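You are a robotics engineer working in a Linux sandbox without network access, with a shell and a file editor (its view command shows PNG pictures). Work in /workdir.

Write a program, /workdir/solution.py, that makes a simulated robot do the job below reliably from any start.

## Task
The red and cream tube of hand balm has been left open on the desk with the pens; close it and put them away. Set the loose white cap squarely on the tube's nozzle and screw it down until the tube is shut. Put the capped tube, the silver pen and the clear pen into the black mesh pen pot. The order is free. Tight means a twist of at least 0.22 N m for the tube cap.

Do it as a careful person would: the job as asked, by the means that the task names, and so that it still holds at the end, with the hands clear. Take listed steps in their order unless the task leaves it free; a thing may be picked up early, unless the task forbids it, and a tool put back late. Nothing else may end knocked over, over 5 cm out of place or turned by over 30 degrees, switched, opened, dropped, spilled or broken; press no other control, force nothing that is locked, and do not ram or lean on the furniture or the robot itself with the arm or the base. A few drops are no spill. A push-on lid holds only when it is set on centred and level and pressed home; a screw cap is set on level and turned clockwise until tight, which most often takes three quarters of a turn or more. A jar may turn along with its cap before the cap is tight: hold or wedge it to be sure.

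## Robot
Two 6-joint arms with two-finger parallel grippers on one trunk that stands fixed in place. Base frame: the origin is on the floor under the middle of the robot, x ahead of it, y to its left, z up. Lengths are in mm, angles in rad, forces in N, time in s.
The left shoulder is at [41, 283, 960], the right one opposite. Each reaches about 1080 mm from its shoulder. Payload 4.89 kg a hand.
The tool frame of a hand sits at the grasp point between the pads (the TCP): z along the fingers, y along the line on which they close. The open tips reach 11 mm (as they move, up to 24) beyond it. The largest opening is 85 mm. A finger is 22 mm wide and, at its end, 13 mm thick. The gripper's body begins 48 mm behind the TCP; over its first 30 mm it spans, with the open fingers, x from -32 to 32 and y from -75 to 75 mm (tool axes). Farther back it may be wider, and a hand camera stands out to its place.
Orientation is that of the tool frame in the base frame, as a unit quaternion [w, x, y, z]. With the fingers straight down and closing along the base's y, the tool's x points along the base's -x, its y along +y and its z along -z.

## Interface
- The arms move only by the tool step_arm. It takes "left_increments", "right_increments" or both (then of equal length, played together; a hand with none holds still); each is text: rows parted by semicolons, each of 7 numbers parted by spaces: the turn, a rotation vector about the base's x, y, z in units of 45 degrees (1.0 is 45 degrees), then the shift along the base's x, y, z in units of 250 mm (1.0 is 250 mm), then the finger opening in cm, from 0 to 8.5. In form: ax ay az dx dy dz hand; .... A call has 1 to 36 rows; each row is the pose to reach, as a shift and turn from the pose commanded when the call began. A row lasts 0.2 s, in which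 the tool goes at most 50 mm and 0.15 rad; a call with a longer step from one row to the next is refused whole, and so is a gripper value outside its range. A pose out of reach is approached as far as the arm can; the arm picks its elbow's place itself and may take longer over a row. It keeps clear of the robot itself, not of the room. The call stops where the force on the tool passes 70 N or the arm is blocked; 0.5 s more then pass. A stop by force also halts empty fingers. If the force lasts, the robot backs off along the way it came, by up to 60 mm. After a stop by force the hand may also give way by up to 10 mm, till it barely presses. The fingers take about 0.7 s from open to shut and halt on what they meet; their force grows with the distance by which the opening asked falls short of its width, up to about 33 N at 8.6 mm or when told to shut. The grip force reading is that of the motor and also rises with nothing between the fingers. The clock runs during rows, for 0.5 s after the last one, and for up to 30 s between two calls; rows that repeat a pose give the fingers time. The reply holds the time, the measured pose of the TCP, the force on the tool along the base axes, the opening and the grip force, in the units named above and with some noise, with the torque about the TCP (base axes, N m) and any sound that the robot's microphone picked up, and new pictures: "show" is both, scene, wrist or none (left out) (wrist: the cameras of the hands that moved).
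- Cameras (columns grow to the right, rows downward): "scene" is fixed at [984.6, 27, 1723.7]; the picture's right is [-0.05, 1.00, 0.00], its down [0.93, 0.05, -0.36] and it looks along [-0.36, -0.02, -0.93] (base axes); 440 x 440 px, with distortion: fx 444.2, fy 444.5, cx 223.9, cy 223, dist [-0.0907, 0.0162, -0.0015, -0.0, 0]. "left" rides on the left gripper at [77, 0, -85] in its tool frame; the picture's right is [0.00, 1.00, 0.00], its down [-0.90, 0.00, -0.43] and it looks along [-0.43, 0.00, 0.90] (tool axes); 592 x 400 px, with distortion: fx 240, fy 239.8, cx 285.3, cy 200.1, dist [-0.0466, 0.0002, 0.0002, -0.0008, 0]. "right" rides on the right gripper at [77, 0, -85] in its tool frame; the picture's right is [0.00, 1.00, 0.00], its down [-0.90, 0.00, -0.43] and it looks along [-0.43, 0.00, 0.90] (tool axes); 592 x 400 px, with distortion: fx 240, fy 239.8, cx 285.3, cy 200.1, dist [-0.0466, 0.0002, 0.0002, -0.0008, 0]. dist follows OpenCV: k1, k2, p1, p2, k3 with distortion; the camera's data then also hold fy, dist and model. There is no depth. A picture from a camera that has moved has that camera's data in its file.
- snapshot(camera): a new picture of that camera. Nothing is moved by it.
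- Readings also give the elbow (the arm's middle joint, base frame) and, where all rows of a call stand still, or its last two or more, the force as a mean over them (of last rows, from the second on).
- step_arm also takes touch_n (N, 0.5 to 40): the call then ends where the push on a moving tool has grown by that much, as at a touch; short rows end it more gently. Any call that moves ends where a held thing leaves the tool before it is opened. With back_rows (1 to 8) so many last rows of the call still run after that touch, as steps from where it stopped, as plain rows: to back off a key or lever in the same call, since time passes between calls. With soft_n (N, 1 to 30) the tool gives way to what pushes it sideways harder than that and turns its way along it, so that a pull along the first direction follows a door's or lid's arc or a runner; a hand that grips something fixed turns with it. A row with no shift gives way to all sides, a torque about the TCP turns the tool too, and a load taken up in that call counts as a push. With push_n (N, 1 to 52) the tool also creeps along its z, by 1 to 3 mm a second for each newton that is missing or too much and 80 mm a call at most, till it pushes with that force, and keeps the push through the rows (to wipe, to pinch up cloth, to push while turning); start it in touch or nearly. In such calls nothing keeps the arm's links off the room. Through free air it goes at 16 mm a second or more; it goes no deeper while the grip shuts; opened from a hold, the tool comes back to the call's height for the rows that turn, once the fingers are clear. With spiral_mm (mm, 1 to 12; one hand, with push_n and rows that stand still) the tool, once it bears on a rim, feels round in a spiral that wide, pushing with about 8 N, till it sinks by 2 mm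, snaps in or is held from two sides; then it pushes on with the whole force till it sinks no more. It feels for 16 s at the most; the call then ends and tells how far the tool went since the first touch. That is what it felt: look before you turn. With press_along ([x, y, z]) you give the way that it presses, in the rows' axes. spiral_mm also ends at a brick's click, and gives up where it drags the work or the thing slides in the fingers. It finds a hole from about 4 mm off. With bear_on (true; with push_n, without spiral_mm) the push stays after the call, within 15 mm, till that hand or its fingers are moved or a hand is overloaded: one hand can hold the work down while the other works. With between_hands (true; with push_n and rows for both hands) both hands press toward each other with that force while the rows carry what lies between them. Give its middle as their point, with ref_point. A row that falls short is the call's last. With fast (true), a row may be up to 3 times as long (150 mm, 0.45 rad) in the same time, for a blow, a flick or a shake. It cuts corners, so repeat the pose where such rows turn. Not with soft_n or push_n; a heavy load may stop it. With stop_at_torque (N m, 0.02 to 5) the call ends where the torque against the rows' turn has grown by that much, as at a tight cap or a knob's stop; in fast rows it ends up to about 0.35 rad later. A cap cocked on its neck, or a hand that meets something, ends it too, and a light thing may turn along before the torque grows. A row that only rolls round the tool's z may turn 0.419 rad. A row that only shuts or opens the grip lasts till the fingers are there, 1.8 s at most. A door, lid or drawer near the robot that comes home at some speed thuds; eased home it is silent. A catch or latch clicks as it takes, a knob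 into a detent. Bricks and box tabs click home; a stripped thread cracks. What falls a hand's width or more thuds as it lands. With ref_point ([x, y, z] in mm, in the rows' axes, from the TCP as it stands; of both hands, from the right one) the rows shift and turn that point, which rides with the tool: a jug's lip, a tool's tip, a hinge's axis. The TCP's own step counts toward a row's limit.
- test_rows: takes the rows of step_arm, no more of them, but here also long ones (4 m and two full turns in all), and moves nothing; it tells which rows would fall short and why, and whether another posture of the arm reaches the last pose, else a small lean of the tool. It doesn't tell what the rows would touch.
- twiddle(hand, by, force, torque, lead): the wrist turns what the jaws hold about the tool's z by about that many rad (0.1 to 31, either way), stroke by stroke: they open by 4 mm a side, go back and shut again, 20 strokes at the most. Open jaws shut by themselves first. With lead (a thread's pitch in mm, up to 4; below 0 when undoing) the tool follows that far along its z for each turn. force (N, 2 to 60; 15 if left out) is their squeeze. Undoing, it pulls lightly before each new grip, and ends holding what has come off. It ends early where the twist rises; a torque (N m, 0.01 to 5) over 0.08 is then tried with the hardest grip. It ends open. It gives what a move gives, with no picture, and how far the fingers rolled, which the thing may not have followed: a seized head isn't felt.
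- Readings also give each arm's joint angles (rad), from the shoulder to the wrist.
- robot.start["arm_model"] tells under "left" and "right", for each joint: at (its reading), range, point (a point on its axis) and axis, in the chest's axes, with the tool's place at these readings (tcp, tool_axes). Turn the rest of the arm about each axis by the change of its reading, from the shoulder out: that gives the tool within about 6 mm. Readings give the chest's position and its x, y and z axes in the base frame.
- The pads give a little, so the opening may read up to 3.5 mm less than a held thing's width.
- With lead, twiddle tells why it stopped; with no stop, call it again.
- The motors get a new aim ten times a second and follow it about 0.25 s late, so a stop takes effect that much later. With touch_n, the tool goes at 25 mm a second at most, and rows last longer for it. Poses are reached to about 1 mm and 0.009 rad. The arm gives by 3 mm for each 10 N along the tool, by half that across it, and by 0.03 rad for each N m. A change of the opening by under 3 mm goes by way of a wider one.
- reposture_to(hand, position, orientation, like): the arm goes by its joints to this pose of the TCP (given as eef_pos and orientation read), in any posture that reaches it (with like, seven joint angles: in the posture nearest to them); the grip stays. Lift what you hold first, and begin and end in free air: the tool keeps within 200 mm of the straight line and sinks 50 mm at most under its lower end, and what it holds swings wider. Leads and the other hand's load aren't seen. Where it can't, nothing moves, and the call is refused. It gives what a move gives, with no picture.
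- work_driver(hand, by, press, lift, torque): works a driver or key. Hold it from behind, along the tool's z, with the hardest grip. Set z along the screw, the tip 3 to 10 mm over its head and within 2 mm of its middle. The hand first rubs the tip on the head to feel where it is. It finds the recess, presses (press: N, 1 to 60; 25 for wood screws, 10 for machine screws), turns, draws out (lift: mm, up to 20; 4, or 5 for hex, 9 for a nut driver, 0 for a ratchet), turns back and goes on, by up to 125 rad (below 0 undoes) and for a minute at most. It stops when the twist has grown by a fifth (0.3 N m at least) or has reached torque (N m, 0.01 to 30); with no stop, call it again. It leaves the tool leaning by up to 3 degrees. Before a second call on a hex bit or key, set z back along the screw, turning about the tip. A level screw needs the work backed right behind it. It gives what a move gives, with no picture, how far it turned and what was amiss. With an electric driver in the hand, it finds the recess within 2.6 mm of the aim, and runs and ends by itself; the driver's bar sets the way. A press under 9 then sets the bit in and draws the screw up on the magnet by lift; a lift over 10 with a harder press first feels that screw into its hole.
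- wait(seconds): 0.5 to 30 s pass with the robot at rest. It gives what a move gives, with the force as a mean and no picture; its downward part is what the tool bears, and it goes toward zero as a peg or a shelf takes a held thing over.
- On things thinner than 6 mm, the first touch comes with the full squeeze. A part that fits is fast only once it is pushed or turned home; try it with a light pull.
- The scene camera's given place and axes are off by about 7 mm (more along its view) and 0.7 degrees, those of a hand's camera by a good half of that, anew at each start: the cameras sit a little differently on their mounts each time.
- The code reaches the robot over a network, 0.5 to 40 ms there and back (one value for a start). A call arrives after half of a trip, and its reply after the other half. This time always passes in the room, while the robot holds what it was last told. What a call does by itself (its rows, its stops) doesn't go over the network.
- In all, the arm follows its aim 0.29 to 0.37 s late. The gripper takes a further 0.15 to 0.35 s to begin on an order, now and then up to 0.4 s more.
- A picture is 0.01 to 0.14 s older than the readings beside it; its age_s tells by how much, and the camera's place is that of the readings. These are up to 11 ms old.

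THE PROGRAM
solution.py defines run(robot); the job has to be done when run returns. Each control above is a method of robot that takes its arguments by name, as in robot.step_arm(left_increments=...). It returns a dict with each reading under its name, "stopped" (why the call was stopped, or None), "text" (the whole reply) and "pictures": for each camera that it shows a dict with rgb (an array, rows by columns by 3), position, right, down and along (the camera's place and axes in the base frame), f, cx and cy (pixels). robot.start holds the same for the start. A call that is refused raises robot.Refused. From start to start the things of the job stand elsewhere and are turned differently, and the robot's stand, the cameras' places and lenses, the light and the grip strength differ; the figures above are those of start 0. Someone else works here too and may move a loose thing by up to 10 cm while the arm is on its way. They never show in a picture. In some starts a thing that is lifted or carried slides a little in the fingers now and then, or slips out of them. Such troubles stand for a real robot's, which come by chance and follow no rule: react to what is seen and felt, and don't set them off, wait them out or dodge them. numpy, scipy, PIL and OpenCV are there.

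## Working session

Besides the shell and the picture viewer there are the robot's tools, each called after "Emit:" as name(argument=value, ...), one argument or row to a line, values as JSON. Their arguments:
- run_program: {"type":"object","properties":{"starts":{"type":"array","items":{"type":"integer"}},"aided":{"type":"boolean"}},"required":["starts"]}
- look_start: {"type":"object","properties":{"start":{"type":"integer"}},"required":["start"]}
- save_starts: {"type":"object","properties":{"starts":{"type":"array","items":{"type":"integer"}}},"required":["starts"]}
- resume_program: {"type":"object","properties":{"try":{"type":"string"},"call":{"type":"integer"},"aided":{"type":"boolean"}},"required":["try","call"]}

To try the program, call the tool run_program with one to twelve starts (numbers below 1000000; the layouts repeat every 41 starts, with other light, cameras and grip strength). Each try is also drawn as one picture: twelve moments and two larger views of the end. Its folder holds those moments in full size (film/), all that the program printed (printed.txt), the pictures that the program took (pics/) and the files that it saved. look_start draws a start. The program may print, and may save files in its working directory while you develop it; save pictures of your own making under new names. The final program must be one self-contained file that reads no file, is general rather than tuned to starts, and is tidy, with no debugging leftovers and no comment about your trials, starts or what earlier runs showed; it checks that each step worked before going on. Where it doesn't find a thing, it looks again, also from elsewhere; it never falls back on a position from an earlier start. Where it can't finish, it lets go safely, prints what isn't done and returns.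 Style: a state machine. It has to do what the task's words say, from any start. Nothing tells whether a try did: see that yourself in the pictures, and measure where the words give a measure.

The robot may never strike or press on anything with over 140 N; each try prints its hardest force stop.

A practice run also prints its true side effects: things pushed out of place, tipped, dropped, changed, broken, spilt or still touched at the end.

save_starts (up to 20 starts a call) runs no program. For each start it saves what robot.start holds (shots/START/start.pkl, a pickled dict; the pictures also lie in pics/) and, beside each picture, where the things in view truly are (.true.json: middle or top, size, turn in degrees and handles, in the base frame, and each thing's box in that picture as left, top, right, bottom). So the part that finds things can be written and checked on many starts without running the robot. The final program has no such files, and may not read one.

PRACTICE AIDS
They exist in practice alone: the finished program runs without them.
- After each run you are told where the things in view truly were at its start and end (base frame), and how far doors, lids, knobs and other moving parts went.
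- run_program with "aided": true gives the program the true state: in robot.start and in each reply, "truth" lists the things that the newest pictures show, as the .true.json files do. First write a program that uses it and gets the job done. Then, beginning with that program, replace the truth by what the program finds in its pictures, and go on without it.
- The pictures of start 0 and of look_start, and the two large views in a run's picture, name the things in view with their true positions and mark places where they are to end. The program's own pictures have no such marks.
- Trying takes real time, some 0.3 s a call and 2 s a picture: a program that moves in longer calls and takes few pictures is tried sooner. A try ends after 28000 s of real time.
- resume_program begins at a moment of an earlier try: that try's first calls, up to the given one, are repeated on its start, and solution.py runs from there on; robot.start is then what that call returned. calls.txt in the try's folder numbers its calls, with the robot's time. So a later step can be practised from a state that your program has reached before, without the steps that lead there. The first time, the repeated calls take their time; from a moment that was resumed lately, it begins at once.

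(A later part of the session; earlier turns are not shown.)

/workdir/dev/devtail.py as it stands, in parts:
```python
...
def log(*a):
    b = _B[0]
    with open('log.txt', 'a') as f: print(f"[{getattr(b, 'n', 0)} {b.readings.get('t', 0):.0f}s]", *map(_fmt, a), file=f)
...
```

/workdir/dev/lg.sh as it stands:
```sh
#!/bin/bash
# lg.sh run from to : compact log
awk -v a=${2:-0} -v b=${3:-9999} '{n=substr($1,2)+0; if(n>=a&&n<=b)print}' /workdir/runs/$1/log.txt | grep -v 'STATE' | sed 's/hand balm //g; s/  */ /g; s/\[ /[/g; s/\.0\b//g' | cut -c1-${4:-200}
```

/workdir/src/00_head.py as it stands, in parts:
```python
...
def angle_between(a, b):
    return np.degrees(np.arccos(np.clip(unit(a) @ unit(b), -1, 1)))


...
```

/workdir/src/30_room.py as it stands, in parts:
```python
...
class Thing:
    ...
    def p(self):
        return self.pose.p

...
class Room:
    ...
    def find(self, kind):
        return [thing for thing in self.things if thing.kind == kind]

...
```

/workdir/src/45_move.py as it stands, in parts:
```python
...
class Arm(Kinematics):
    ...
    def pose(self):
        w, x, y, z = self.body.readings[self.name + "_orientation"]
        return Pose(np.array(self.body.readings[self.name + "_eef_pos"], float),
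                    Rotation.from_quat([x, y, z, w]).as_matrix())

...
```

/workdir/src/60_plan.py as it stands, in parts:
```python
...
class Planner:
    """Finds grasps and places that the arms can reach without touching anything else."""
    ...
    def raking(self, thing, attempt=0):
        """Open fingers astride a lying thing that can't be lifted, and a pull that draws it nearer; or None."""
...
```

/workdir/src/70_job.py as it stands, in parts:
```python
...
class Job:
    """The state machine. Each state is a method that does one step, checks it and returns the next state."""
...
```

```bash
cd /workdir/dev; ./lg.sh 045_start227 0 200 190 | grep -n -E "STATE|Setback|rake|seen" | cut -c1-220 | head -70
```

```text
2:[30 64s] seen <pot [770.2 11.2 752. ] ax 0/0 s 0.78> <tube [849.6 92.8 758.3] ax -92/82 s 0.89> <cap [819.5 180.6 759.5] ax 0/0 s 0.95> <pen [999.6 -35. 756.5] ax 104/90 s 0.44 L153> <pen [1
8:[53 108s] seen <pot [770.1 11.1 752. ] ax 0/0 s 0.85> <tube [849.6 92.8 758.3] ax -92/82 s 0.89> <cap [756.3 153. 764. ] ax 27/90 s 0.76> <pen [999.6 -35. 756.5] ax 104/90 s 0.44 L153> <pen 
33:[140 292s] seen <pot [770. 11.3 752. ] ax 0/0 s 0.85> <pen [999.6 -35. 756.5] ax 104/90 s 0.44 L153> <pen [1008.7 78.5 756.5] ax 176/90 s 0.42 L153> []
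39:[171 354s] seen <pot [770. 11.2 752. ] ax 0/0 s 0.83> <pen [928.6 -47.8 756.5] ax 88/90 s 0.42 L153> <pen [1008.7 78.5 756.5] ax 176/90 s 0.42 L153> []
48:[197 410s] seen <pot [770.1 11.4 752. ] ax 0/0 s 0.85> <pen [1008.7 78.5 756.5] ax 176/90 s 0.42 L153> []
```

View /workdir/runs/045_start227/film.png

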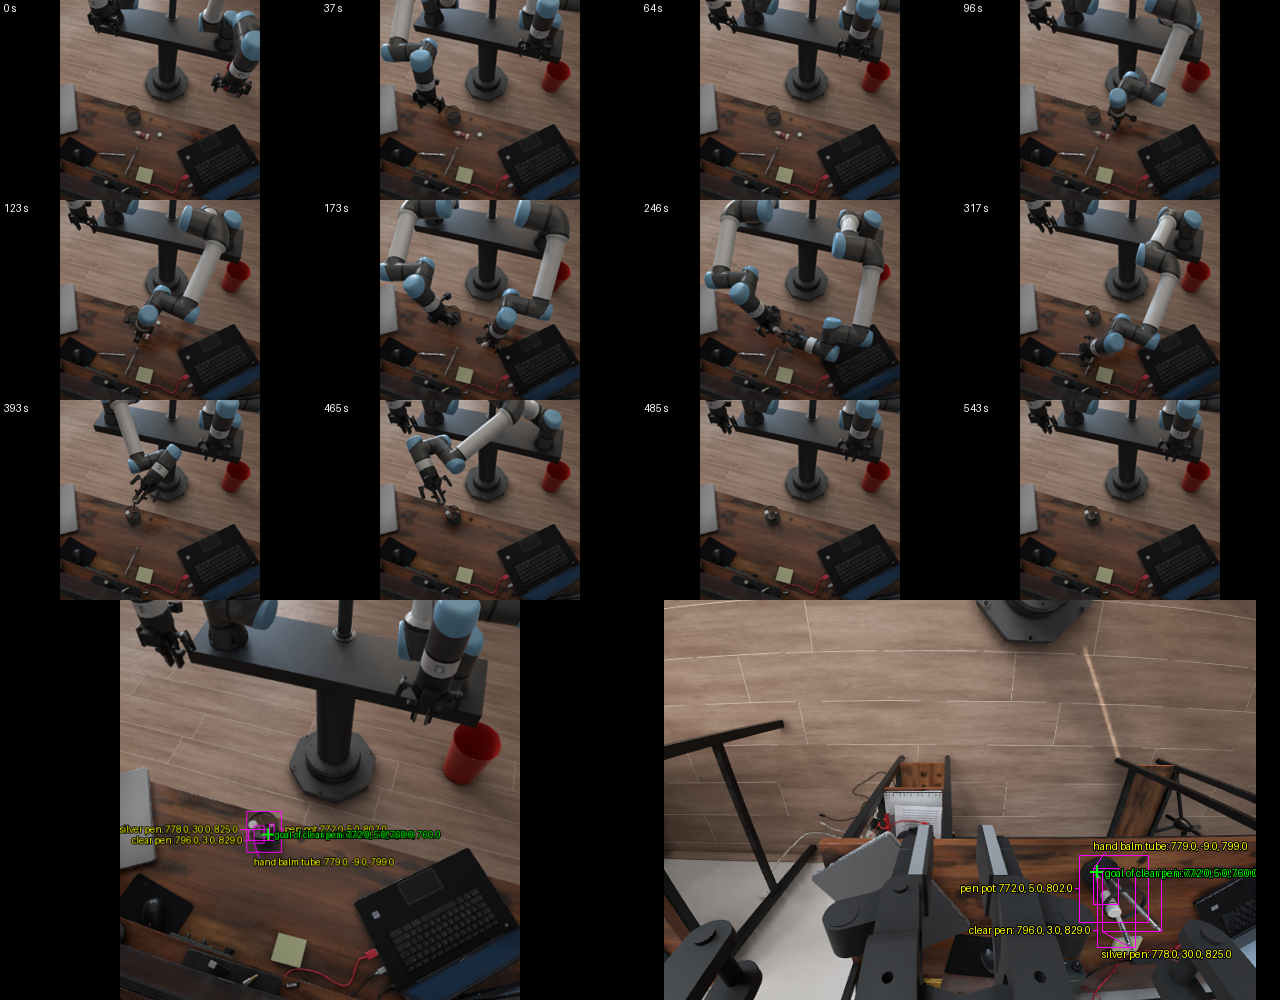

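```bash
cd /workdir; cat build.sh; ls dev/exp*; cat dev/devtail.py; cat dev/lg.sh; tail -n 40 dev/exp$(ls dev/exp* | sed 's/[^0-9]//g' | sort -n | tail -1).py
```

```text
#!/bin/bash
# ./build.sh dev [experiment] | final
cd /workdir
if [ "$1" = final ]; then cat src/[0-9]*.py | grep -v '#DEV' > solution.py; else cat src/[0-9]*.py dev/devtail.py ${2:+dev/$2.py} > solution.py; fi
python3 -c "import ast;ast.parse(open('/workdir/solution.py').read())" && wc -l solution.py
dev/exp1.py
dev/exp2.py
dev/exp3.py
dev/exp4.py
dev/expdrop.py
dev/exphull.py
dev/exppen.py
dev/exptouch.py


# ------------------------------------------------------------------ development hooks
import pickle
np.set_printoptions(suppress=True, precision=1, linewidth=200)
_B = [None]
def _fmt(a):
    if isinstance(a, Thing): return f"<{a.kind} {np.round(a.p, 1)} ax {bearing(a.axis):.0f}/{angle_between(a.axis, Z):.0f} s {a.score:.2f}{f' L{a.length:.0f}' if a.length else ''}>"
    if isinstance(a, Pose): return f"({np.round(a.p, 1)} z {bearing(a.z):.0f}/{angle_between(a.z, -Z):.0f} x {bearing(a.R[:, 0]):.0f})"
    if isinstance(a, float): return f"{a:.2f}"
    return str(a)
def log(*a):
    b = _B[0]
    with open('log.txt', 'a') as f: print(f"[{getattr(b, 'n', 0)} {b.readings.get('t', 0):.0f}s]", *map(_fmt, a), file=f)
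def truth(body):
    T = {t['name']: t for t in body.readings.get('truth') or []}
    return ' '.join(f"{k}:{T[k]['centre']}t{T[k].get('tilt')}" for k in ('hand balm tube', 'tube cap') if k in T)
_init, _call, _view = Body.__init__, Body.call, Body.view
def _init2(self, robot):
    _init(self, robot); self.n = 0; _B[0] = self
def _call2(self, control, **kw):
    self.n += 1
    r = _call(self, control, **kw); self.reply = r
    extra = [l for l in r.get('text', '').split('\n') if l.startswith(('sound', 'heard')) or 'sound' in l]
    if extra or (r.get('stopped') and 'touch_n' not in kw): log('  call', control, r.get('stopped'), extra)
    if 'left the tool' in (r.get('stopped') or ''):
        for a in (self.left, self.right):
            if a.load and a.name in r['stopped']: log('SLIP', a.held, f'seam {bearing(a.held.pose.R[:, 0]):.0f} edge {self.room.from_edge(a.held.p):.0f} high {a.held.p[2] - self.room.desk:.0f}')
    return r
def _view2(self, camera):
    v = _view(self, camera)
    st = dict(room=None if self.room is None else (self.room.origin, self.room.pot and vars(self.room.pot), [vars(t) for t in self.room.things], [vars(t) for t in self.room.stowed]), left=self.left.load and vars(self.left.load), right=self.right.load and vars(self.right.load))
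    def plain(x):
        if isinstance(x, Pose): return ('Pose', x.p, x.R)
        if isinstance(x, dict): return {k: plain(v) for k, v in x.items()}
        if isinstance(x, (list, tuple)): return [plain(v) for v in x]
        return x
    pickle.dump(dict(pic=self.reply['pictures'][camera], cam=camera, mount=self.mounts[camera], read={k: v for k, v in self.readings.items() if k != 'pictures'}, truth=self.reply.get('truth'), state=plain(st)), open(f'snap_{self.n:03d}_{camera}.pkl', 'wb'))
    return v
Body.__init__, Body.call, Body.view = _init2, _call2, _view2
_print = print
def print(*a, **k):
    if 'file' not in k: log('PRINT', *a)
    if 'file' not in k and 'fell short' in a[0]: log('TEXT', _B[0].reply['text'][:700].replace('\n', ' | '))
    _print(*a, **k)
_run = run
def run(robot):
    try: _run(robot)
    except SystemExit: pass
#!/bin/bash
# lg.sh run from to : compact log
awk -v a=${2:-0} -v b=${3:-9999} '{n=substr($1,2)+0; if(n>=a&&n<=b)print}' /workdir/runs/$1/log.txt | grep -v 'STATE' | sed 's/hand balm //g; s/  */ /g; s/\[ /[/g; s/\.0\b//g' | cut -c1-${4:-200}
# the first running-down is cut short, to practise the unscrewing
_turn_cap = Job.turn_cap
_cut = []
def _turn_cap2(self, squeeze, torque, enough):
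    if not _cut:
        _cut.append(1)
        self.right.load, self.right.grip = None, 36.0
        r = self.body.call("twiddle", hand="right", by=1.5, force=squeeze, torque=torque, lead=3.2)
        log('cut short', r['stopped'], truth(self.body))
        return
    return _turn_cap(self, squeeze, torque, enough)
Job.turn_cap = _turn_cap2
```

```bash
cd /workdir; cat src/60_plan.py
```

```text
# ---------------------------------------------------------------------------------------------------- planning

TUBE_PITCH = 6.0            # the held tube leans away from the palm, which keeps the hand's camera off the cap
TUBE_GRIP = 16.0            # where the tube is gripped, along its axis
FLAT_GRIP = (0.0, 0.0, 8.0)     # the tube's middle in the left hand's axes, when it is held by its flat sides
WITHDRAW = 46.0             # how far the left hand has to draw back to be clear of the tube
SIDE_LOOK = 95.0            # where on that axis the right fingertips are while their camera looks at the tube
AROUND_CAP = 36.0           # the opening of the right fingers between two grips of the cap
CARRYING_LEAN = 26.0        # of the shut tube on its way to the pot
POT_PLAY = 38.0             # the pot is never left farther than this from where it stood
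OPENING = {"pen": 26.0, "cap": 44.0, "tube": 50.0, "pot": 24.0}
WIDTH = {"pen": (5.0, 14.0), "cap": (12.0, 28.0), "tube": (22.0, 36.0), "flat": (8.0, 22.0)}


def both_ways(*values):
    return [sign * value for value in values for sign in (1, -1) if value or sign > 0]


def rotated(items, by):
    return items and items[by % len(items):] + items[:by % len(items)]


def tilted(yaw, degrees):
    """Straight down, swung by this angle toward a bearing."""
    return heading(yaw) * np.sin(np.radians(degrees)) - Z * np.cos(np.radians(degrees))


def grasp(arm, thing, point, yaw, tilt, side=1, opening=None):
    """The stance whose fingertips rest on the desk beside a point, pointing toward a bearing by the tilt.

    With side 1 the camera is ahead of the fingers, with -1 behind. Its load is the thing as it will be held.
    """
    opening = opening or OPENING[thing.kind]
    axes = frame(tilted(yaw, tilt), side * heading(yaw))
    tips = np.r_[point[:2], point[2] + 11 * abs(np.sin(np.radians(tilt)))]
    pose = Pose(tips - tip_reach(opening) * axes[:, 2], axes)
    return Stance(arm, pose, opening, thing.moved(pose.inverse() @ thing.pose))


class Planner:
    """Finds grasps and places that the arms can reach without touching anything else."""

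    def __init__(self, body):
        self.body, self.room, self.left, self.right = body, body.room, body.left, body.right

    def free_arms(self):
        return [arm for arm in (self.left, self.right) if not arm.load]

    def beside(self, arm):
        """Where the other arm will be: at home, unless it holds something."""
        return arm.other.stance() if arm.other.load else arm.other.stance(arm.other.home)

    def approachable(self, stance, thing, beside=None):
        """Whether the empty hand can come down to this stance from above."""
        if any(stance.arm.joints(stance.pose.shifted(up * Z)) is None for up in (0, HOVER)):
            return False
        empty, beside = replace(stance, load=None), (beside or self.beside(stance.arm)).balls()
        return all(empty.shifted(up * Z).gap([thing], beside) > need for up, need in ((6, 4.5), (22, 6), (HOVER, 8)))

    def has_way(self, stance):
        """Whether the empty hand can travel from home to the place over this stance."""
        arm = stance.arm
        return arm.route(arm.stance(arm.home, stance.opening), stance.pose.shifted(HOVER * Z), beside=self.beside(arm))

    def lookouts(self, point, distance, targets=(), way=-Z):
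        """Stances from which a free hand's camera looks at a point, about this way, and sees the targets."""
        options, tilts, swings, rolls = [], (0, 15, 30, 42), both_ways(0, 25), both_ways(0, 70, 150)
        for arm, tilt, swing, roll in itertools.product(self.free_arms(), tilts, swings, rolls):
            yaw = bearing(point - arm.shoulder) + swing
            axes = frame(tilted(yaw, tilt), -heading(yaw)) @ turn(Z, roll)
            sight = axes @ unit([-0.17, 0, 1])
            eye = point - distance * sight
            cost = angle_between(sight, way) + 0.05 * abs(roll) + 0.03 * np.linalg.norm(eye - arm.pose.p)
            options.append((cost, arm.stance(Pose(eye - axes @ CAMERA, axes)), eye))
        for _, stance, eye in sorted(options, key=lambda option: option[0]):
            if all(self.room.pot_distance(np.linspace(eye, target, 30)).min() > 5 for target in targets) \
                    and stance.gap(beside=self.beside(stance.arm).balls()) > 20:
                yield stance

    # ------------------------------------------------------------------------------------------ capping

    def tube_grasp(self, tube):
        return grasp(self.left, tube, tube.under(TUBE_GRIP), bearing(tube.axis), TUBE_SLOPE + TUBE_PITCH)

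    def tube_in_reach(self, tube):
        stance = self.tube_grasp(tube)
        return self.approachable(stance, tube) and self.has_way(stance)

    @staticmethod
    def over_nozzle(tube, palm, height, sideways=False):
        """The right hand on the tube's axis, with its fingertips at this place on it.

        Its camera is opposite the left palm, or else looks at the tube from the robot's side.
        """
        axes = frame(-tube.axis, cross(palm.z, Z) if sideways else palm.z)
        return Pose(tube.at(height + tip_reach(2 * CAP_RADIUS)), axes)

    @staticmethod
    def flat_gripped(tube, palm):
        """The tube as it sits in the left hand after a quarter turn."""
        return tube.moved(Pose(palm.apply(FLAT_GRIP), frame(tube.axis, palm.z)))

    def stations(self, load):
        """Stances of the left hand that hold the tube up for the right one, the lowest and most upright first."""
        room, options = self.room, []
        for inside, y, z, yaw, pitch in itertools.product(range(60, 190, 20), range(-150, 251, 50), (85, 105, 135),
                                                          range(-125, -69, 9), (0, 5, 10, 15, 20, 25)):
            place = np.array([room.origin[0] + inside, y, room.desk + z])
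            cost = pitch + 0.2 * z + ((180 - inside) / 18) ** 2 + 0.15 * max(0, 190 - flat_distance(place, room.pot.p))
            options.append((cost + 0.02 * abs(y - 80), place, yaw, pitch))
        used = set()
        for _, place, yaw, pitch in sorted(options, key=lambda option: option[0]):
            stance = self.left.stance(Pose(place, frame(tilted(yaw, 90 - pitch), Z)), 30.0, load)
            if tuple(place[:2]) in used or self.left.joints(stance.pose) is None:
                continue
            tube = load.moved(stance.pose @ load.pose)
            flat = self.flat_gripped(tube, stance.pose)
            over = [self.right.stance(self.over_nozzle(held, stance.pose, height, sideways), AROUND_CAP)
                    for held, height, sideways in ((tube, CAP_SHUT, False), (tube, CAP_SHUT, True),
                                                   (flat, CAP_SHUT + 5, False), (tube, SIDE_LOOK + 15, True))]
            q, withdrawn = self.left.joints(stance.pose), replace(stance.shifted(-WITHDRAW * stance.pose.z), load=None)
            if q[2] > 0.35 and q[4] > 0.25 and all(self.right.joints(s.pose, limits=False)[2] > 0.42 for s in over) \
                    and all(s.gap() > 15 for s in over + [stance]) and withdrawn.gap() > 12:
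                used.add(tuple(place[:2]))
                yield stance, over[-1].pose

    def cap_grasps(self, cap):
        """The right hand's grasps of the standing cap from straight above."""
        grasps = [grasp(self.right, cap, cap.under(), yaw, 0) for yaw in (-120, -150, -90, 180, -60, 150, -30)]
        return [g for g in grasps if self.approachable(g, cap, self.left.stance(self.left.home))]

    def waits(self, load):
        """Stances in which the left hand can wait with the tube low over the desk."""
        for x, y, yaw in itertools.product(range(70, 320, 40), range(100, 420, 50), (-90, -50)):
            tube = lying("tube", self.room.origin + [x, y, 0], yaw, self.room.desk + HOVER)
            stance = self.left.stance(tube.pose @ load.pose.inverse(), 30.0, load)
            if self.room.from_clutter(tube.p) > 35 and stance.gap() > 15:
                yield stance

    def capping(self, cap, load):
        """Where the left hand waits with the tube, how the right one takes the cap, and where they meet; or None."""
        grasps = self.cap_grasps(cap)
        lifts = [replace(g.shifted(HOVER * Z), opening=2 * CAP_RADIUS) for g in grasps]
        waits = [wait for wait in self.waits(load) if any(self.approachable(g, cap, wait) for g in grasps)]
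        stations = list(itertools.islice(self.stations(load), 8)) if grasps else []
        for ceiling, (station, over) in itertools.product((20, 300), stations):
            if not any(self.right.route(lifted, over, [cap], self.left.stance(self.left.home)) for lifted in lifts):
                continue
            waits.sort(key=lambda wait: flat_distance(wait.pose.p, station.pose.p + 170 * Y)
                       - 4 * min(self.room.from_clutter(wait.held.p), 70))
            for wait, (g, lifted) in itertools.product([station] + waits[:12], zip(grasps, lifts)):
                way = self.approachable(g, cap, wait) and self.right.route(lifted, over, [cap], wait)
                if way and max(pose.p[2] for pose in way) < over.p[2] + ceiling \
                        and self.left.route(wait, station.pose, [cap], replace(lifted, pose=over)):
                    return wait, g, station, over
        return None

    # ------------------------------------------------------------------------------------------ stowing

    def in_pot(self, thing, azimuth, lean, roll):
        """The thing standing in the pot and leaning on its rim toward this bearing."""
        axis = -tilted(azimuth + 180, lean)
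        foot, at_rim = (TUBE_TAIL, 20.0) if thing.kind == "tube" else (-thing.length / 2, 28.0)
        offset = at_rim - (POT_HEIGHT - POT_FLOOR) * np.tan(np.radians(lean))
        place = self.room.pot.p + offset * heading(azimuth) + POT_FLOOR * Z - foot * axis
        return thing.moved(Pose(place, frame(axis, heading(azimuth + 90)) @ turn(Z, roll)))

    @staticmethod
    def slanted(pose, load):
        """The hand's pose, swung about the held tube's tail until the tube leans well onto its flat side.

        Should it fall like this, it stays near where it lands; an upright tube can spring off the desk.
        """
        tube = load.moved(pose @ load.pose)
        tail, swing = tube.at(TUBE_TAIL), turn(cross(Z, tube.axis), CARRYING_LEAN - angle_between(tube.axis, Z))
        return Pose(tail, swing) @ pose.shifted(-tail)

    def stowing(self, arm, load, avoid=()):
        """The stance in which to let the load go in the pot, and the height above it from which to lower it."""
        room, beside, now, options = self.room, self.beside(arm).balls(), arm.joints(arm.pose, limits=False), []
        taken = np.vstack([thing.balls() for thing in room.stowed] + [np.array([[0, 0, 0, 0]])])
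        leans = (12, 18, 24) if load.kind == "tube" else (11,)
        rolls = (0, 180, 30, 150, -30, -150) if load.kind == "tube" else range(0, 360, 20)
        for azimuth, lean in itertools.product(range(-180, 180, 20), leans):
            balls = self.in_pot(load, azimuth, lean, 0).balls()
            space = min((cdist(balls[:, :3], taken[:, :3]) - balls[:, 3:] - taken[:, 3]).min(), 14)
            cost = lean - 3 * space + sum(30 * (angle_between(heading(azimuth), way) < 45) for way in avoid)
            cost += 0.4 * max(0, 70 - room.from_loss(room.pot.p + 130 * heading(azimuth)))     # where it would topple
            for roll in rolls:
                pose = self.in_pot(load, azimuth, lean, roll).pose @ load.pose.inverse()
                q = arm.joints(pose)
                if q is not None and q[4] > 0.4:
                    strain = 4 * np.abs(q - now).max() + 0.15 * angle_between(pose.z, -Z) + 30 * max(0, 0.6 - q[2])
                    if load.kind == "tube":
                        strain += 18 * abs(np.sin(np.radians(roll)))
                        strain += 40 * (arm.joints(self.slanted(pose.shifted(1.3 * POT_HEIGHT * Z), load)) is None)
                    options.append((cost + strain, pose))
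        for _, pose in sorted(options, key=lambda option: option[0])[:150]:
            lowest = (carried(pose, load.balls()) @ [0, 0, 1, -1]).min()
            entry = room.desk + POT_HEIGHT + arm.MARGIN + 2 - lowest
            if arm.stance(pose.shifted(entry * Z), 24.0, load).gap(room.stowed, beside) < 6:
                continue
            for up in (2, 5, 9, 13):
                stance = arm.stance(pose.shifted(up * Z), WIDTH[load.kind][1] + 8)
                if stance.gap(beside=beside) > 3:
                    if all(stance.shifted(h * Z).gap(beside=beside) > 10 for h in (12, 35, 70)):
                        return stance, entry - up
                    break
        return None

    def pen_lookouts(self, pen):
        return self.lookouts(pen.p, 230, pen.at([-85, 0, 85]))

    def pen_in_view(self, pen):
        return any(self.pen_lookouts(pen))

    def pen_in_reach(self, pen):
        return self.pen_in_view(pen) and self.pen_grasp(pen)

    def pen_grasp(self, pen):
        """A grasp near the button, tilted toward the tip, from which the pen can go into the pot tip first."""
        arms = sorted((self.left, self.right), key=lambda arm: flat_distance(arm.shoulder, pen.p))
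        for tilt, arm, side in itertools.product((26, 34, 18, 42), arms, (1, -1)):
            stance = grasp(arm, pen, pen.under(pen.length / 2 - 34), bearing(-pen.axis), tilt, side)
            if self.approachable(stance, pen) and self.stowing(arm, stance.load) and self.has_way(stance):
                return stance
        return None

    # ------------------------------------------------------------------------------------------ moving things

    def loose_grasps(self, thing, raking=False):
        """Any grasps that serve to shift a thing on the desk, or else only to rake it, the plainest first."""
        tilts, arms, options = both_ways(0, 12, 22, 31, 40, 47, 52, 57), self.free_arms(), []
        if thing.kind == "pen":
            skews, places = both_ways(0, 12, 25, 38, 50, 60), both_ways(0, 20, 38, 55, *[64] * raking)
        elif thing.kind == "tube":
            skews, places = both_ways(0, 15, 28, 40, 50), (TUBE_GRIP, TUBE_GRIP + 14, TUBE_GRIP - 14)
        else:
            skews, places = (0, 90, *both_ways(22, 68)) if thing.lies else range(-90, 90, 15), both_ways(0, 5)
        for skew, along, tilt, arm, side, tight in itertools.product(skews, places, tilts, arms, (1, -1), (0, 1)):
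            swing = thing.lies * (skew - 90 * round(skew / 90) * (thing.kind == "cap"))
            cost = abs(tilt) + 2.5 * abs(swing) + 0.02 * flat_distance(arm.shoulder, thing.p) + 2 * side + 45 * tight
            cost += abs(along - places[0]) * (0.5 if thing.kind == "pen" else 3)
            options.append((cost, arm, skew, swing, along, tilt, side, OPENING[thing.kind] - 10 * tight))
        for _, arm, skew, swing, along, tilt, side, opening in sorted(options, key=lambda option: option[0]):
            yaw = bearing(thing.axis) + skew
            point = thing.under() + along * heading(yaw) if thing.kind == "cap" else thing.under(along)
            held = thing.moved(Pose(point, turn(Z, swing)) @ thing.pose.shifted(-point))    # the fingers line it up
            slant = np.radians(abs(swing))
            opening += 22 * np.tan(slant) + np.mean(WIDTH[thing.kind]) * (1 / np.cos(slant) - 1)
            stance = grasp(arm, held, point, yaw, tilt, side, min(opening, 85))
            if self.approachable(stance, thing) and (raking or not swing or self.lies_free(held, thing, 0)):
                yield stance

    def righting_grasps(self, cap):
        """Slanted grasps of a tumbled cap. Put down with the opposite slant, it is a quarter turn nearer upright."""
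        yaws = [bearing(-cap.axis)] if cap.lies else range(-180, 180, 30)
        for (tilt, side), arm, yaw in itertools.product(((35, -1), (55, 1), (28, -1), (62, 1)), self.free_arms(), yaws):
            beyond = (CAP_HEIGHT / 2 if cap.lies else CAP_RADIUS) - 0.5 - 11 * np.cos(np.radians(tilt))
            held = cap.moved(Pose(cap.p, frame(cap.axis, heading(yaw - 90))))
            stance = grasp(arm, held, cap.under() + beyond * heading(yaw), yaw, tilt, side)
            if self.approachable(stance, cap):
                yield stance

    @staticmethod
    def righted(cap):
        """The cap as it rests after a quarter turn about its x axis."""
        height = cap.level + (CAP_HEIGHT / 2 if cap.lies else CAP_RADIUS)
        return cap.moved(Pose(np.r_[cap.p[:2], height], cap.pose.R @ turn(X, -90)))

    def cap_in_reach(self, cap):
        return any(self.cap_grasps(cap) if cap.upright else self.righting_grasps(cap))

    def lies_free(self, moved, thing, gap):
        balls = moved.balls()
        others = np.vstack([t.balls() for t in self.room.things if t is not thing] + [np.zeros((1, 4))])
        return min((self.room.from_clutter(balls[:, :3]) - balls[:, 3]).min(),
                   (self.room.from_edge(balls) - 25).min(), (self.room.pot_distance(balls[:, :3]) - balls[:, 3]).min(),
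                   (cdist(balls[:, :2], others[:, :2]) - balls[:, 3:] - others[:, 3]).min()) > gap

    def shifting(self, thing, wanted, attempt=0, righting=False):
        """A grasp of the thing, and a stance in which to set it down so that wanted(thing) holds; or None.

        Later attempts begin with other grasps.
        """
        room, verdicts = self.room, {}
        places = [room.origin + [x, y, 0] for x in range(50, 300, 25) for y in range(-200, 330, 25)]
        spins = range(-165, 181, 15) if thing.lies or righting else range(-90, 91, 45)
        grasps = list(itertools.islice(self.righting_grasps(thing) if righting else self.loose_grasps(thing), 16))
        for stance in filter(self.has_way, rotated(grasps, 3 * max(attempt - 1, 0))):
            arm, held = stance.arm, self.righted(stance.held) if righting else stance.held
            facing = 15 * round(bearing(held.pose.R[:, 0]) / 15)
            options = [(flat_distance(place, held.p) + 0.8 * abs(spin) + 0.8 * max(0, 110 - room.from_edge(place)),
                        index, (facing + spin) % 360) for index, place in enumerate(places) for spin in spins]
            for _, index, yaw in sorted(options):
                laid, key = self.relaid(held, places[index], yaw), (index, yaw * held.lies)
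                down = replace(stance, pose=laid.pose @ stance.load.pose.inverse())
                q = arm.joints(down.pose)
                if q is None or q[2] < 0.4 or not verdicts.get(key, True) or not self.approachable(down, thing):
                    continue
                verdicts[key] = verdicts.get(key) or self.suits(laid, thing, wanted)
                start = replace(stance.shifted(HOVER * Z), opening=WIDTH[thing.kind][1])
                if verdicts[key] and arm.route(start, down.pose.shifted(HOVER * Z), [thing], self.beside(arm)):
                    return stance, down
        return None

    def raking(self, thing, attempt=0):
        """Open fingers astride a lying thing that can't be lifted, and a pull that draws it nearer; or None."""
        pulls = [length * heading(bearing(thing.axis) + side) for length in (60, 35) for side in (90, -90)]
        pulls = [pull for pull in pulls if pull[0] < -10 and thing.lies]
        for pull in filter(lambda pull: self.lies_free(thing.moved(thing.pose.shifted(pull)), thing, -8), pulls):
            fit = (stance for stance in self.loose_grasps(thing, raking=True)
                   if all(self.approachable(stance.shifted(part * pull), thing) for part in (0.5, 1)))
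            for stance in filter(self.has_way, rotated(list(itertools.islice(fit, 16)), 3 * attempt)):
                return stance, pull
        return None

    def blockers(self, thing):
        """The things without which this one could be grasped, each with a test of whether it is out of the way."""
        for other in [other for other in self.room.things if other is not thing]:
            if cdist(other.balls()[:, :2], thing.balls()[:, :2]).min() < 70:
                with self.room.supposing(other, None):
                    stance = next(self.loose_grasps(thing), None)
                if stance:
                    yield other, lambda _, stance=stance: self.approachable(stance, thing)

    def nudging(self, home, distances, things, attempt=0, away=None):
        """A pinch of the pot's rim, and a shift of the pot that leaves these things in reach; or None.

        The pot is to end at one of these distances from its home, at the first if possible, and farther from `away`.
        """
        room, pot, pinches = self.room, self.room.pot, []
        for tilt, side, arm, yaw, across in itertools.product((0, 15, 30), (1, -1), (self.left, self.right),
                                                              range(0, 360, 20), (90, -90)):
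            rim = pot.at(POT_HEIGHT - 22) + (POT_RADIUS - 1) * heading(yaw + across)
            pinches += filter(lambda pinch: self.approachable(pinch, pot), [grasp(arm, pot, rim, yaw, tilt, side)])
        loose = np.vstack([thing.balls() for thing in room.things] + [np.zeros((1, 4))])
        rings = [circle(home, np.eye(3), distance, 16) for distance in distances]
        for place in itertools.chain(*(sorted(ring, key=lambda p: flat_distance(p, pot.p)) for ring in rings)):
            way, moved = np.linspace(pot.p, place, 9), standing("pot", place, room.desk)
            gaps = np.minimum.reduce([(cdist(way[:, :2], loose[:, :2]) - loose[:, 3]).min(1),
                                      room.from_clutter(way), room.from_edge(way)]) - POT_RADIUS
            if gaps.min() < min(gaps[0], 8) or gaps[-1] < 8 \
                    or away and flat_distance(place, away.p) < flat_distance(pot.p, away.p) + 8:
                continue
            with room.supposing(pot, moved):
                fit = [pinch for pinch in pinches if self.approachable(pinch.shifted(place - pot.p), moved)]
                if not fit or not all(any(itertools.islice(self.loose_grasps(thing), 5, 6)) for thing in things):
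                    continue
            for pinch in filter(self.has_way, rotated(fit, 7 * attempt)):
                return pinch, place - pot.p
        return None

    def laying(self, arm):
        """A stance in which the hand can put its load down on a free part of the desk, or None."""
        room, held, resting = self.room, arm.held, arm.load.moved(arm.rest @ arm.load.pose)
        places = [room.origin + [x, y, 0] for x in range(70, 300, 30) for y in range(-200, 330, 30)]
        options = []
        for place, yaw in itertools.product(places, range(-180, 180, 30)):
            pose = self.relaid(resting, place, yaw).pose @ arm.load.pose.inverse()
            cost = flat_distance(place, held.p) + 40 * turned(pose.R, arm.pose.R)
            options.append((cost + 1.5 * max(0, 130 - room.from_edge(place)), place, yaw, pose))
        for _, place, yaw, pose in sorted(options, key=lambda option: option[0]):
            stance = arm.stance(pose, OPENING[held.kind], arm.load)
            if self.lies_free(self.relaid(resting, place, yaw), None, 30) \
                    and self.approachable(stance, None, arm.other.stance()) \
                    and arm.route(arm.stance(), pose.shifted(HOVER * Z)):
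                return stance
        return None

    @staticmethod
    def relaid(thing, place, yaw):
        """The thing at another place of the desk, turned about the vertical until its x axis has this bearing."""
        spin = turn(Z, yaw - bearing(thing.pose.R[:, 0]))
        return replace(thing, pose=Pose(place + (thing.p[2] - thing.level) * Z, spin @ thing.pose.R), level=place[2])

    def suits(self, laid, thing, wanted):
        """Whether the thing, laid like this, would lie free and be as wanted, even if it came to rest a little off."""
        if not self.lies_free(laid, thing, 22):
            return False
        for x, y, spin in ((0, 0, 0), (5, 5, 4), (5, -5, -4), (-6, 0, 0)):
            moved = laid.moved(Pose(laid.p + [x, y, 0], turn(Z, spin) @ laid.pose.R))
            with self.room.supposing(thing, moved):
                if not wanted(moved):
                    return False
        return True
```

```bash
cd /workdir; cat > dev/exprake.py <<'EOF'

# rake the pens with steep tilts, then stop
_lg = Planner.loose_grasps
def _lg2(self, thing, raking=False):
    for s in _lg(self, thing, raking):
        if not raking or angle_between(s.pose.z, -Z) > _want[0]: yield s
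Planner.loose_grasps = _lg2
_want = [39]
_n = [0]
def _choose(self):
    log('TRUTH', [(t['name'], t['centre']) for t in self.body.readings.get('truth') or [] if 'pen' in t['name']])
    _n[0] += 1
    if _n[0] > 3: return None
    for pen in sorted(self.room.find('pen'), key=lambda p: -p.p[0]):
        for _want[0] in ((51, 39, 30) if _n[0] % 2 else (39, 30)):
            self.plan = self.planner.raking(pen, _n[0])
            if self.plan:
                self.target = pen
                return self.rake
    return None
Job.choose = _choose
EOF
./build.sh dev exprake
```

```text
2345 solution.py
```

Emit:
run_program(
  starts=[227,3,10],
  aided=true,
)

```text
start 227: the program ran to its end; ended at 175 s after 81 calls; force stops 0; side effects: none; picture: runs/046_start227/film.png
truly, at the start (base frame, mm): hand balm tube middle [849.0, 93.0, 759.0], turned -1.0 degrees; pen pot middle [770.0, 10.0, 802.0], turned 8.0 degrees; silver pen middle [997.0, -26.0, 758.0], turned -75.0 degrees; clear pen middle [1005.0, 78.0, 758.0], turned 175.0 degrees; laptop alt key middle [795.0, 569.0, 766.0], slid to -0.0 (shut 0.0, open 1.0); laptop sys key middle [779.0, 586.0, 766.0], slid to -0.0 (shut 0.0, open 1.0); laptop space key middle [840.0, 518.0, 766.0], slid to -0.0 (shut 0.0, open 1.0); laptop ctrl key middle [762.0, 605.0, 766.0], slid to -0.0 (shut 0.0, open 1.0); laptop letter c key middle [826.0, 562.0, 766.0], slid to -0.0 (shut 0.0, open 1.0); laptop letter x key middle [814.0, 576.0, 766.0], slid to -0.0 (shut 0.0, open 1.0); laptop letter v key middle [839.0, 548.0, 766.0], slid to -0.0 (shut 0.0, open 1.0); laptop letter z key middle [801.0, 590.0, 766.0], slid to -0.0 (shut 0.0, open 1.0); laptop letter b key middle [851.0,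 534.0, 766.0], slid to -0.0 (shut 0.0, open 1.0); black laptop middle [852.0, 515.0, 759.0], turned -48.0 degrees; laptop letter n key middle [864.0, 520.0, 766.0], slid to -0.0 (shut 0.0, open 1.0); laptop shift key middle [781.0, 613.0, 766.0], slid to -0.0 (shut 0.0, open 1.0)
truly, at the end (base frame, mm): hand balm tube middle [849.0, 93.0, 759.0], turned -1.0 degrees; pen pot middle [770.0, 10.0, 802.0], turned 8.0 degrees; silver pen middle [883.0, -69.0, 758.0], turned -93.0 degrees; clear pen middle [1005.0, 78.0, 758.0], turned 175.0 degrees
truly, parts that move: laptop alt key slides from 0 (shut) to 1 (open) mm: -0 at the start, -0 to -0 on the way, -0 at the end; laptop sys key slides from 0 (shut) to 1 (open) mm: -0 at the start, -0 to -0 on the way, -0 at the end; laptop space key slides from 0 (shut) to 1 (open) mm: -0 at the start, -0 to -0 on the way, -0 at the end; laptop ctrl key slides from 0 (shut) to 1 (open) mm: -0 at the start, -0 to -0 on the way, -0 at the end; laptop letter c key slides from 0 (shut) to 1 (open) mm: -0 at the start, -0 to -0 on the way, -0 at the end; laptop letter x key slides from 0 (shut) to 1 (open) mm: -0 at the start, -0 to -0 on the way, -0 at the end; laptop letter v key slides from 0 (shut) to 1 (open) mm: -0 at the start, -0 to -0 on the way, -0 at the end; laptop letter z key slides from 0 (shut) to 1 (open) mm: -0 at the start, -0 to -0 on the way, -0 at the end

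start 3: the program ran to its end; ended at 169 s after 85 calls; force stops 0; side effects: none; picture: runs/046_start3/film.png
truly, at the start (base frame, mm): hand balm tube middle [899.0, 93.0, 759.0], turned -1.0 degrees; pen pot middle [820.0, -186.0, 802.0], turned -168.0 degrees; silver pen middle [986.0, -39.0, 758.0], turned -153.0 degrees; clear pen middle [1004.0, 180.0, 758.0], turned -71.0 degrees
truly, at the end (base frame, mm): hand balm tube middle [899.0, 93.0, 759.0], turned -1.0 degrees; pen pot middle [820.0, -186.0, 802.0], turned -168.0 degrees; silver pen middle [977.0, -14.0, 758.0], turned -176.0 degrees; clear pen middle [941.0, 174.0, 758.0], turned -99.0 degrees
truly, parts that move: volume knob turns from 0 (shut) to 270 (open) degrees: 0 at the start, 0 to 0 on the way, 0 at the end; mic gain knob turns from 0 (shut) to 270 (open) degrees: 0 at the start, 0 to 0 on the way, 0 at the end; line gain knob turns from 0 (shut) to 270 (open) degrees: 0 at the start, 0 to 0 on the way, 0 at the end; mouse click button slides from 0 (shut) to 1 (open) mm: -0 at the start, -0 to -0 on the way, -0 at the end; silver pen button slides from 0 (shut) to 4 (open) mm: -0 at the start, -0 to -0 on the way, -0 at the end; monitor dimmer button slides from 0 (shut) to 2 (open) mm: -0 at the start, -0 to -0 on the way, -0 at the end; monitor screen turns from 0 (shut) to 16 (open) degrees: -0 at the start, -0 to -0 on the way, -0 at the end; monitor brighter button slides from 0 (shut) to 2 (open) mm: -0 at the start, -0 to -0 on the way, -0 at the end

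start 10: the program ran to its end; ended at 162 s after 76 calls; force stops 0; side effects: none; picture: runs/046_start10/film.png
truly, at the start (base frame, mm): hand balm tube middle [849.0, 93.0, 759.0], turned -1.0 degrees; pen pot middle [813.0, -131.0, 802.0], turned 139.0 degrees; silver pen middle [933.0, -94.0, 758.0], turned -121.0 degrees; clear pen middle [979.0, -7.0, 758.0], turned -3.0 degrees; tube cap middle [820.0, 180.0, 760.0], turned -90.0 degrees
truly, at the end (base frame, mm): hand balm tube middle [849.0, 93.0, 759.0], turned -1.0 degrees; pen pot middle [780.0, -193.0, 802.0], turned 137.0 degrees; silver pen middle [877.0, -79.0, 758.0], turned -83.0 degrees; clear pen middle [979.0, -7.0, 758.0], turned -3.0 degrees
truly, parts that move: volume knob turns from 0 (shut) to 270 (open) degrees: 0 at the start, 0 to 0 on the way, 0 at the end; mic gain knob turns from 0 (shut) to 270 (open) degrees: 0 at the start, 0 to 0 on the way, 0 at the end; line gain knob turns from 0 (shut) to 270 (open) degrees: 0 at the start, 0 to 0 on the way, 0 at the end; monitor screen turns from 0 (shut) to 16 (open) degrees: -0 at the start, -0 to -0 on the way, -0 at the end; mouse click button slides from 0 (shut) to 1 (open) mm: -0 at the start, -0 to -0 on the way, -0 at the end; monitor dimmer button slides from 0 (shut) to 2 (open) mm: -0 at the start, -0 to -0 on the way, -0 at the end; monitor brighter button slides from 0 (shut) to 2 (open) mm: -0 at the start, -0 to -0 on the way, -0 at the end; laptop second ctrl key slides from 0 (shut) to 1 (open) mm: -0 at the start, -0 to -0 on the way, -0 at the end
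Setback: the pot has been moved.
```

```bash
cd /workdir/dev; for r in 046_start227 046_start3 046_start10; do echo $r; ./lg.sh $r 29 200 230 | grep -v -E "seen|calibr"; done
```

```text
046_start227
[30 67s] TRUTH [('pen pot', [770, 10, 802]), ('silver pen', [997, -26, 758]), ('clear pen', [1005, 78, 758])]
[30 67s] rake left ([991.5 -18.4 775. ] z -64/52 x -64) 30.89 [-58.2 -14.5 0. ]
[35 79s] again <pen [999.6 -35. 756.5] ax 104/90 s 0.44 L153> <pen [1000.5 -34.7 756.5] ax 104/90 s 1.00 L153>
[41 88s] touch [0.4 0.7 0.9]
[43 94s] raked False [-57.6 -13.6 2.5]
[48 105s] TRUTH [('pen pot', [770, 10, 802]), ('silver pen', [953, -44, 758]), ('clear pen', [1005, 78, 758])]
[48 105s] rake left ([972.1 -63.4 777. ] z -64/40 x -64) 30.89 [-47.3 -36.9 0. ]
[53 116s] again <pen [955.3 -47. 756.5] ax 128/90 s 0.45 L153> <pen [956.1 -46.4 756.5] ax 129/90 s 1.00 L153>
[59 125s] touch [0.8 -0.6 1. ]
[61 131s] raked False [-45.4 -36. 2.1]
[66 142s] TRUTH [('pen pot', [770, 10, 802]), ('silver pen', [926, -60, 758]), ('clear pen', [1005, 78, 758])]
[66 142s] rake right ([925.3 -85.9 774.7] z 83/52 x 83) 37.24 [-57.1 -18.5 0. ]
[71 154s] again <pen [927.5 -68. 756.5] ax 108/90 s 0.40 L153> <pen [928.4 -67.7 756.5] ax 106/90 s 1.00 L153>
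[74 160s] touch [-1. -0. 1.]
[76 165s] raked False [-58.1 -17.6 2.8]
[81 174s] TRUTH [('pen pot', [770, 10, 802]), ('silver pen', [883, -69, 758]), ('clear pen', [1005, 78, 758])]
046_start3
[30 64s] TRUTH [('pen pot', [820, -186, 802]), ('silver pen', [986, -39, 758]), ('clear pen', [1004, 180, 758])]
[30 64s] rake left ([1010.8 162.9 775.8] z -72/52 x -72) 26.00 [-57.1 -18.5 0. ]
[35 76s] again <pen [1010.4 164.1 757. ] ax 108/90 s 0.45 L153> <pen [1010.9 164.3 757. ] ax 109/90 s 1.00 L153>
[41 84s] touch [-0.9 -0.3 0.5]
[43 90s] raked False [-57.7 -18.5 1.8]
[48 99s] TRUTH [('pen pot', [820, -186, 802]), ('silver pen', [986, -39, 758]), ('clear pen', [964, 172, 758])]
[48 99s] rake right ([929.3 -64.2 777.5] z 16/40 x -164) 30.89 [-28.2 53. 0. ]
[54 112s] again <pen [977.4 -42.2 757. ] ax 28/90 s 0.45 L153> <pen [978.1 -43.5 757. ] ax 27/90 s 1.00 L153>
[60 121s] touch [-0.3 -0. 0.6]
[62 126s] raked False [-28. 52.6 2.4]
[67 136s] TRUTH [('pen pot', [820, -186, 802]), ('silver pen', [977, -14, 758]), ('clear pen', [964, 172, 758])]
[67 136s] rake left ([959.9 155.9 775.6] z -80/52 x -80) 30.89 [-35. 1.2 0. ]
[72 146s] again <pen [963.8 157.7 757. ] ax 88/90 s 0.45 L153> <pen [965.3 157.7 757. ] ax 87/90 s 1.00 L153>
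[78 155s] touch [0.8 0.8 0.6]
[80 159s] raked False [-32.8 2.3 1. ]
[85 169s] TRUTH [('pen pot', [820, -186, 802]), ('silver pen', [977, -14, 758]), ('clear pen', [941, 174, 758])]
046_start10
[30 63s] TRUTH [('pen pot', [813, -131, 802]), ('silver pen', [933, -94, 758]), ('clear pen', [979, -7, 758])]
[30 63s] rake left ([934.2 -66.9 774.1] z -82/57 x -82) 45.74 [-30.3 17.5 0. ]
[35 80s] PRINT Setback: the pot has been moved.
[42 93s] TRUTH [('pen pot', [780, -193, 802]), ('silver pen', [933, -94, 758]), ('clear pen', [979, -7, 758])]
[42 93s] rake right ([932.1 -99.2 778.1] z 72/40 x -108) 30.89 [-30.3 17.5 0. ]
[47 105s] again <pen [926.7 -102.2 757.6] ax 60/90 s 0.45 L153> <pen [928. -103. 757.6] ax 60/90 s 1.00 L153>
[53 114s] touch [1.2 -0.2 -0.1]
[55 118s] raked False [-28.3 16.4 2.2]
[60 128s] TRUTH [('pen pot', [780, -193, 802]), ('silver pen', [914, -85, 758]), ('clear pen', [979, -7, 758])]
[60 128s] rake left ([912.8 -55.8 774.7] z -83/57 x -83) 37.24 [-57.1 18.5 0. ]
[66 142s] again <pen [909. -93.7 757.6] ax 72/90 s 0.45 L153> <pen [909.9 -94.1 757.6] ax 70/90 s 1.00 L153>
[69 147s] touch [1. 0.4 0.2]
[71 152s] raked False [-54.3 17.9 1.1]
[76 162s] TRUTH [('pen pot', [780, -193, 802]), ('silver pen', [877, -79, 758]), ('clear pen', [979, -7, 758])]
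```

```bash
cd /workdir; ./build.sh dev; cd dev; sed -n 1,25p fake.py; (OMP_NUM_THREADS=1 nohup python3 fake.py 31:90:2 > fake_0120.txt 2>&1 &) ; sleep 2
```

```text
2324 solution.py
# kinematic stand-in for the simulator: tests the state machine's logic with ideal sight
import sys; ARG=sys.argv[1:]
exec(open('/workdir/dev/load.py').read())
import io, traceback
LOG=[]
def _f(a):
    if isinstance(a,Thing): return f"<{a.kind}{'+' if a.capped else ''} {a.p[:2].round()} {bearing(a.axis):.0f}/{angle_between(a.axis,Z):.0f}>"
    if isinstance(a,Pose): return '('+ps(a)+')'
    return str(a)
def log(*a): LOG.append(' '.join(map(_f,a)))
def print(*a,**k): LOG.append('PRINT '+' '.join(map(str,a)))
import builtins
true_of=truth
def truth(b): return ''
class W: pass
class DV:
    def __init__(s): s.pose=Pose(np.zeros(3),np.eye(3))
    def hide(s,*a,**k): pass
def free_spot(th):
    r=W.room; b=th.balls(); o=np.vstack([t.balls() for t in r.things]+[np.zeros((1,4))])
    return min((r.from_clutter(b[:,:3],[3])-b[:,3]).min(),(r.from_edge(b)-8).min(),(r.pot_distance(b[:,:3])-b[:,3]).min(),(cdist(b[:,:2],o[:,:2])-b[:,3:]-o[:,3]).min()+2)>0
def land(th,sd,syaw,tumble=False):
    for k in range(400):
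        p=th.p+W.rng.normal(0,sd+0.3*k,3); yaw=(bearing(th.axis) if th.lies or not sd else W.rng.uniform(0,360))+W.rng.normal(0,syaw+.2*k)
        if th.kind=='cap':
```

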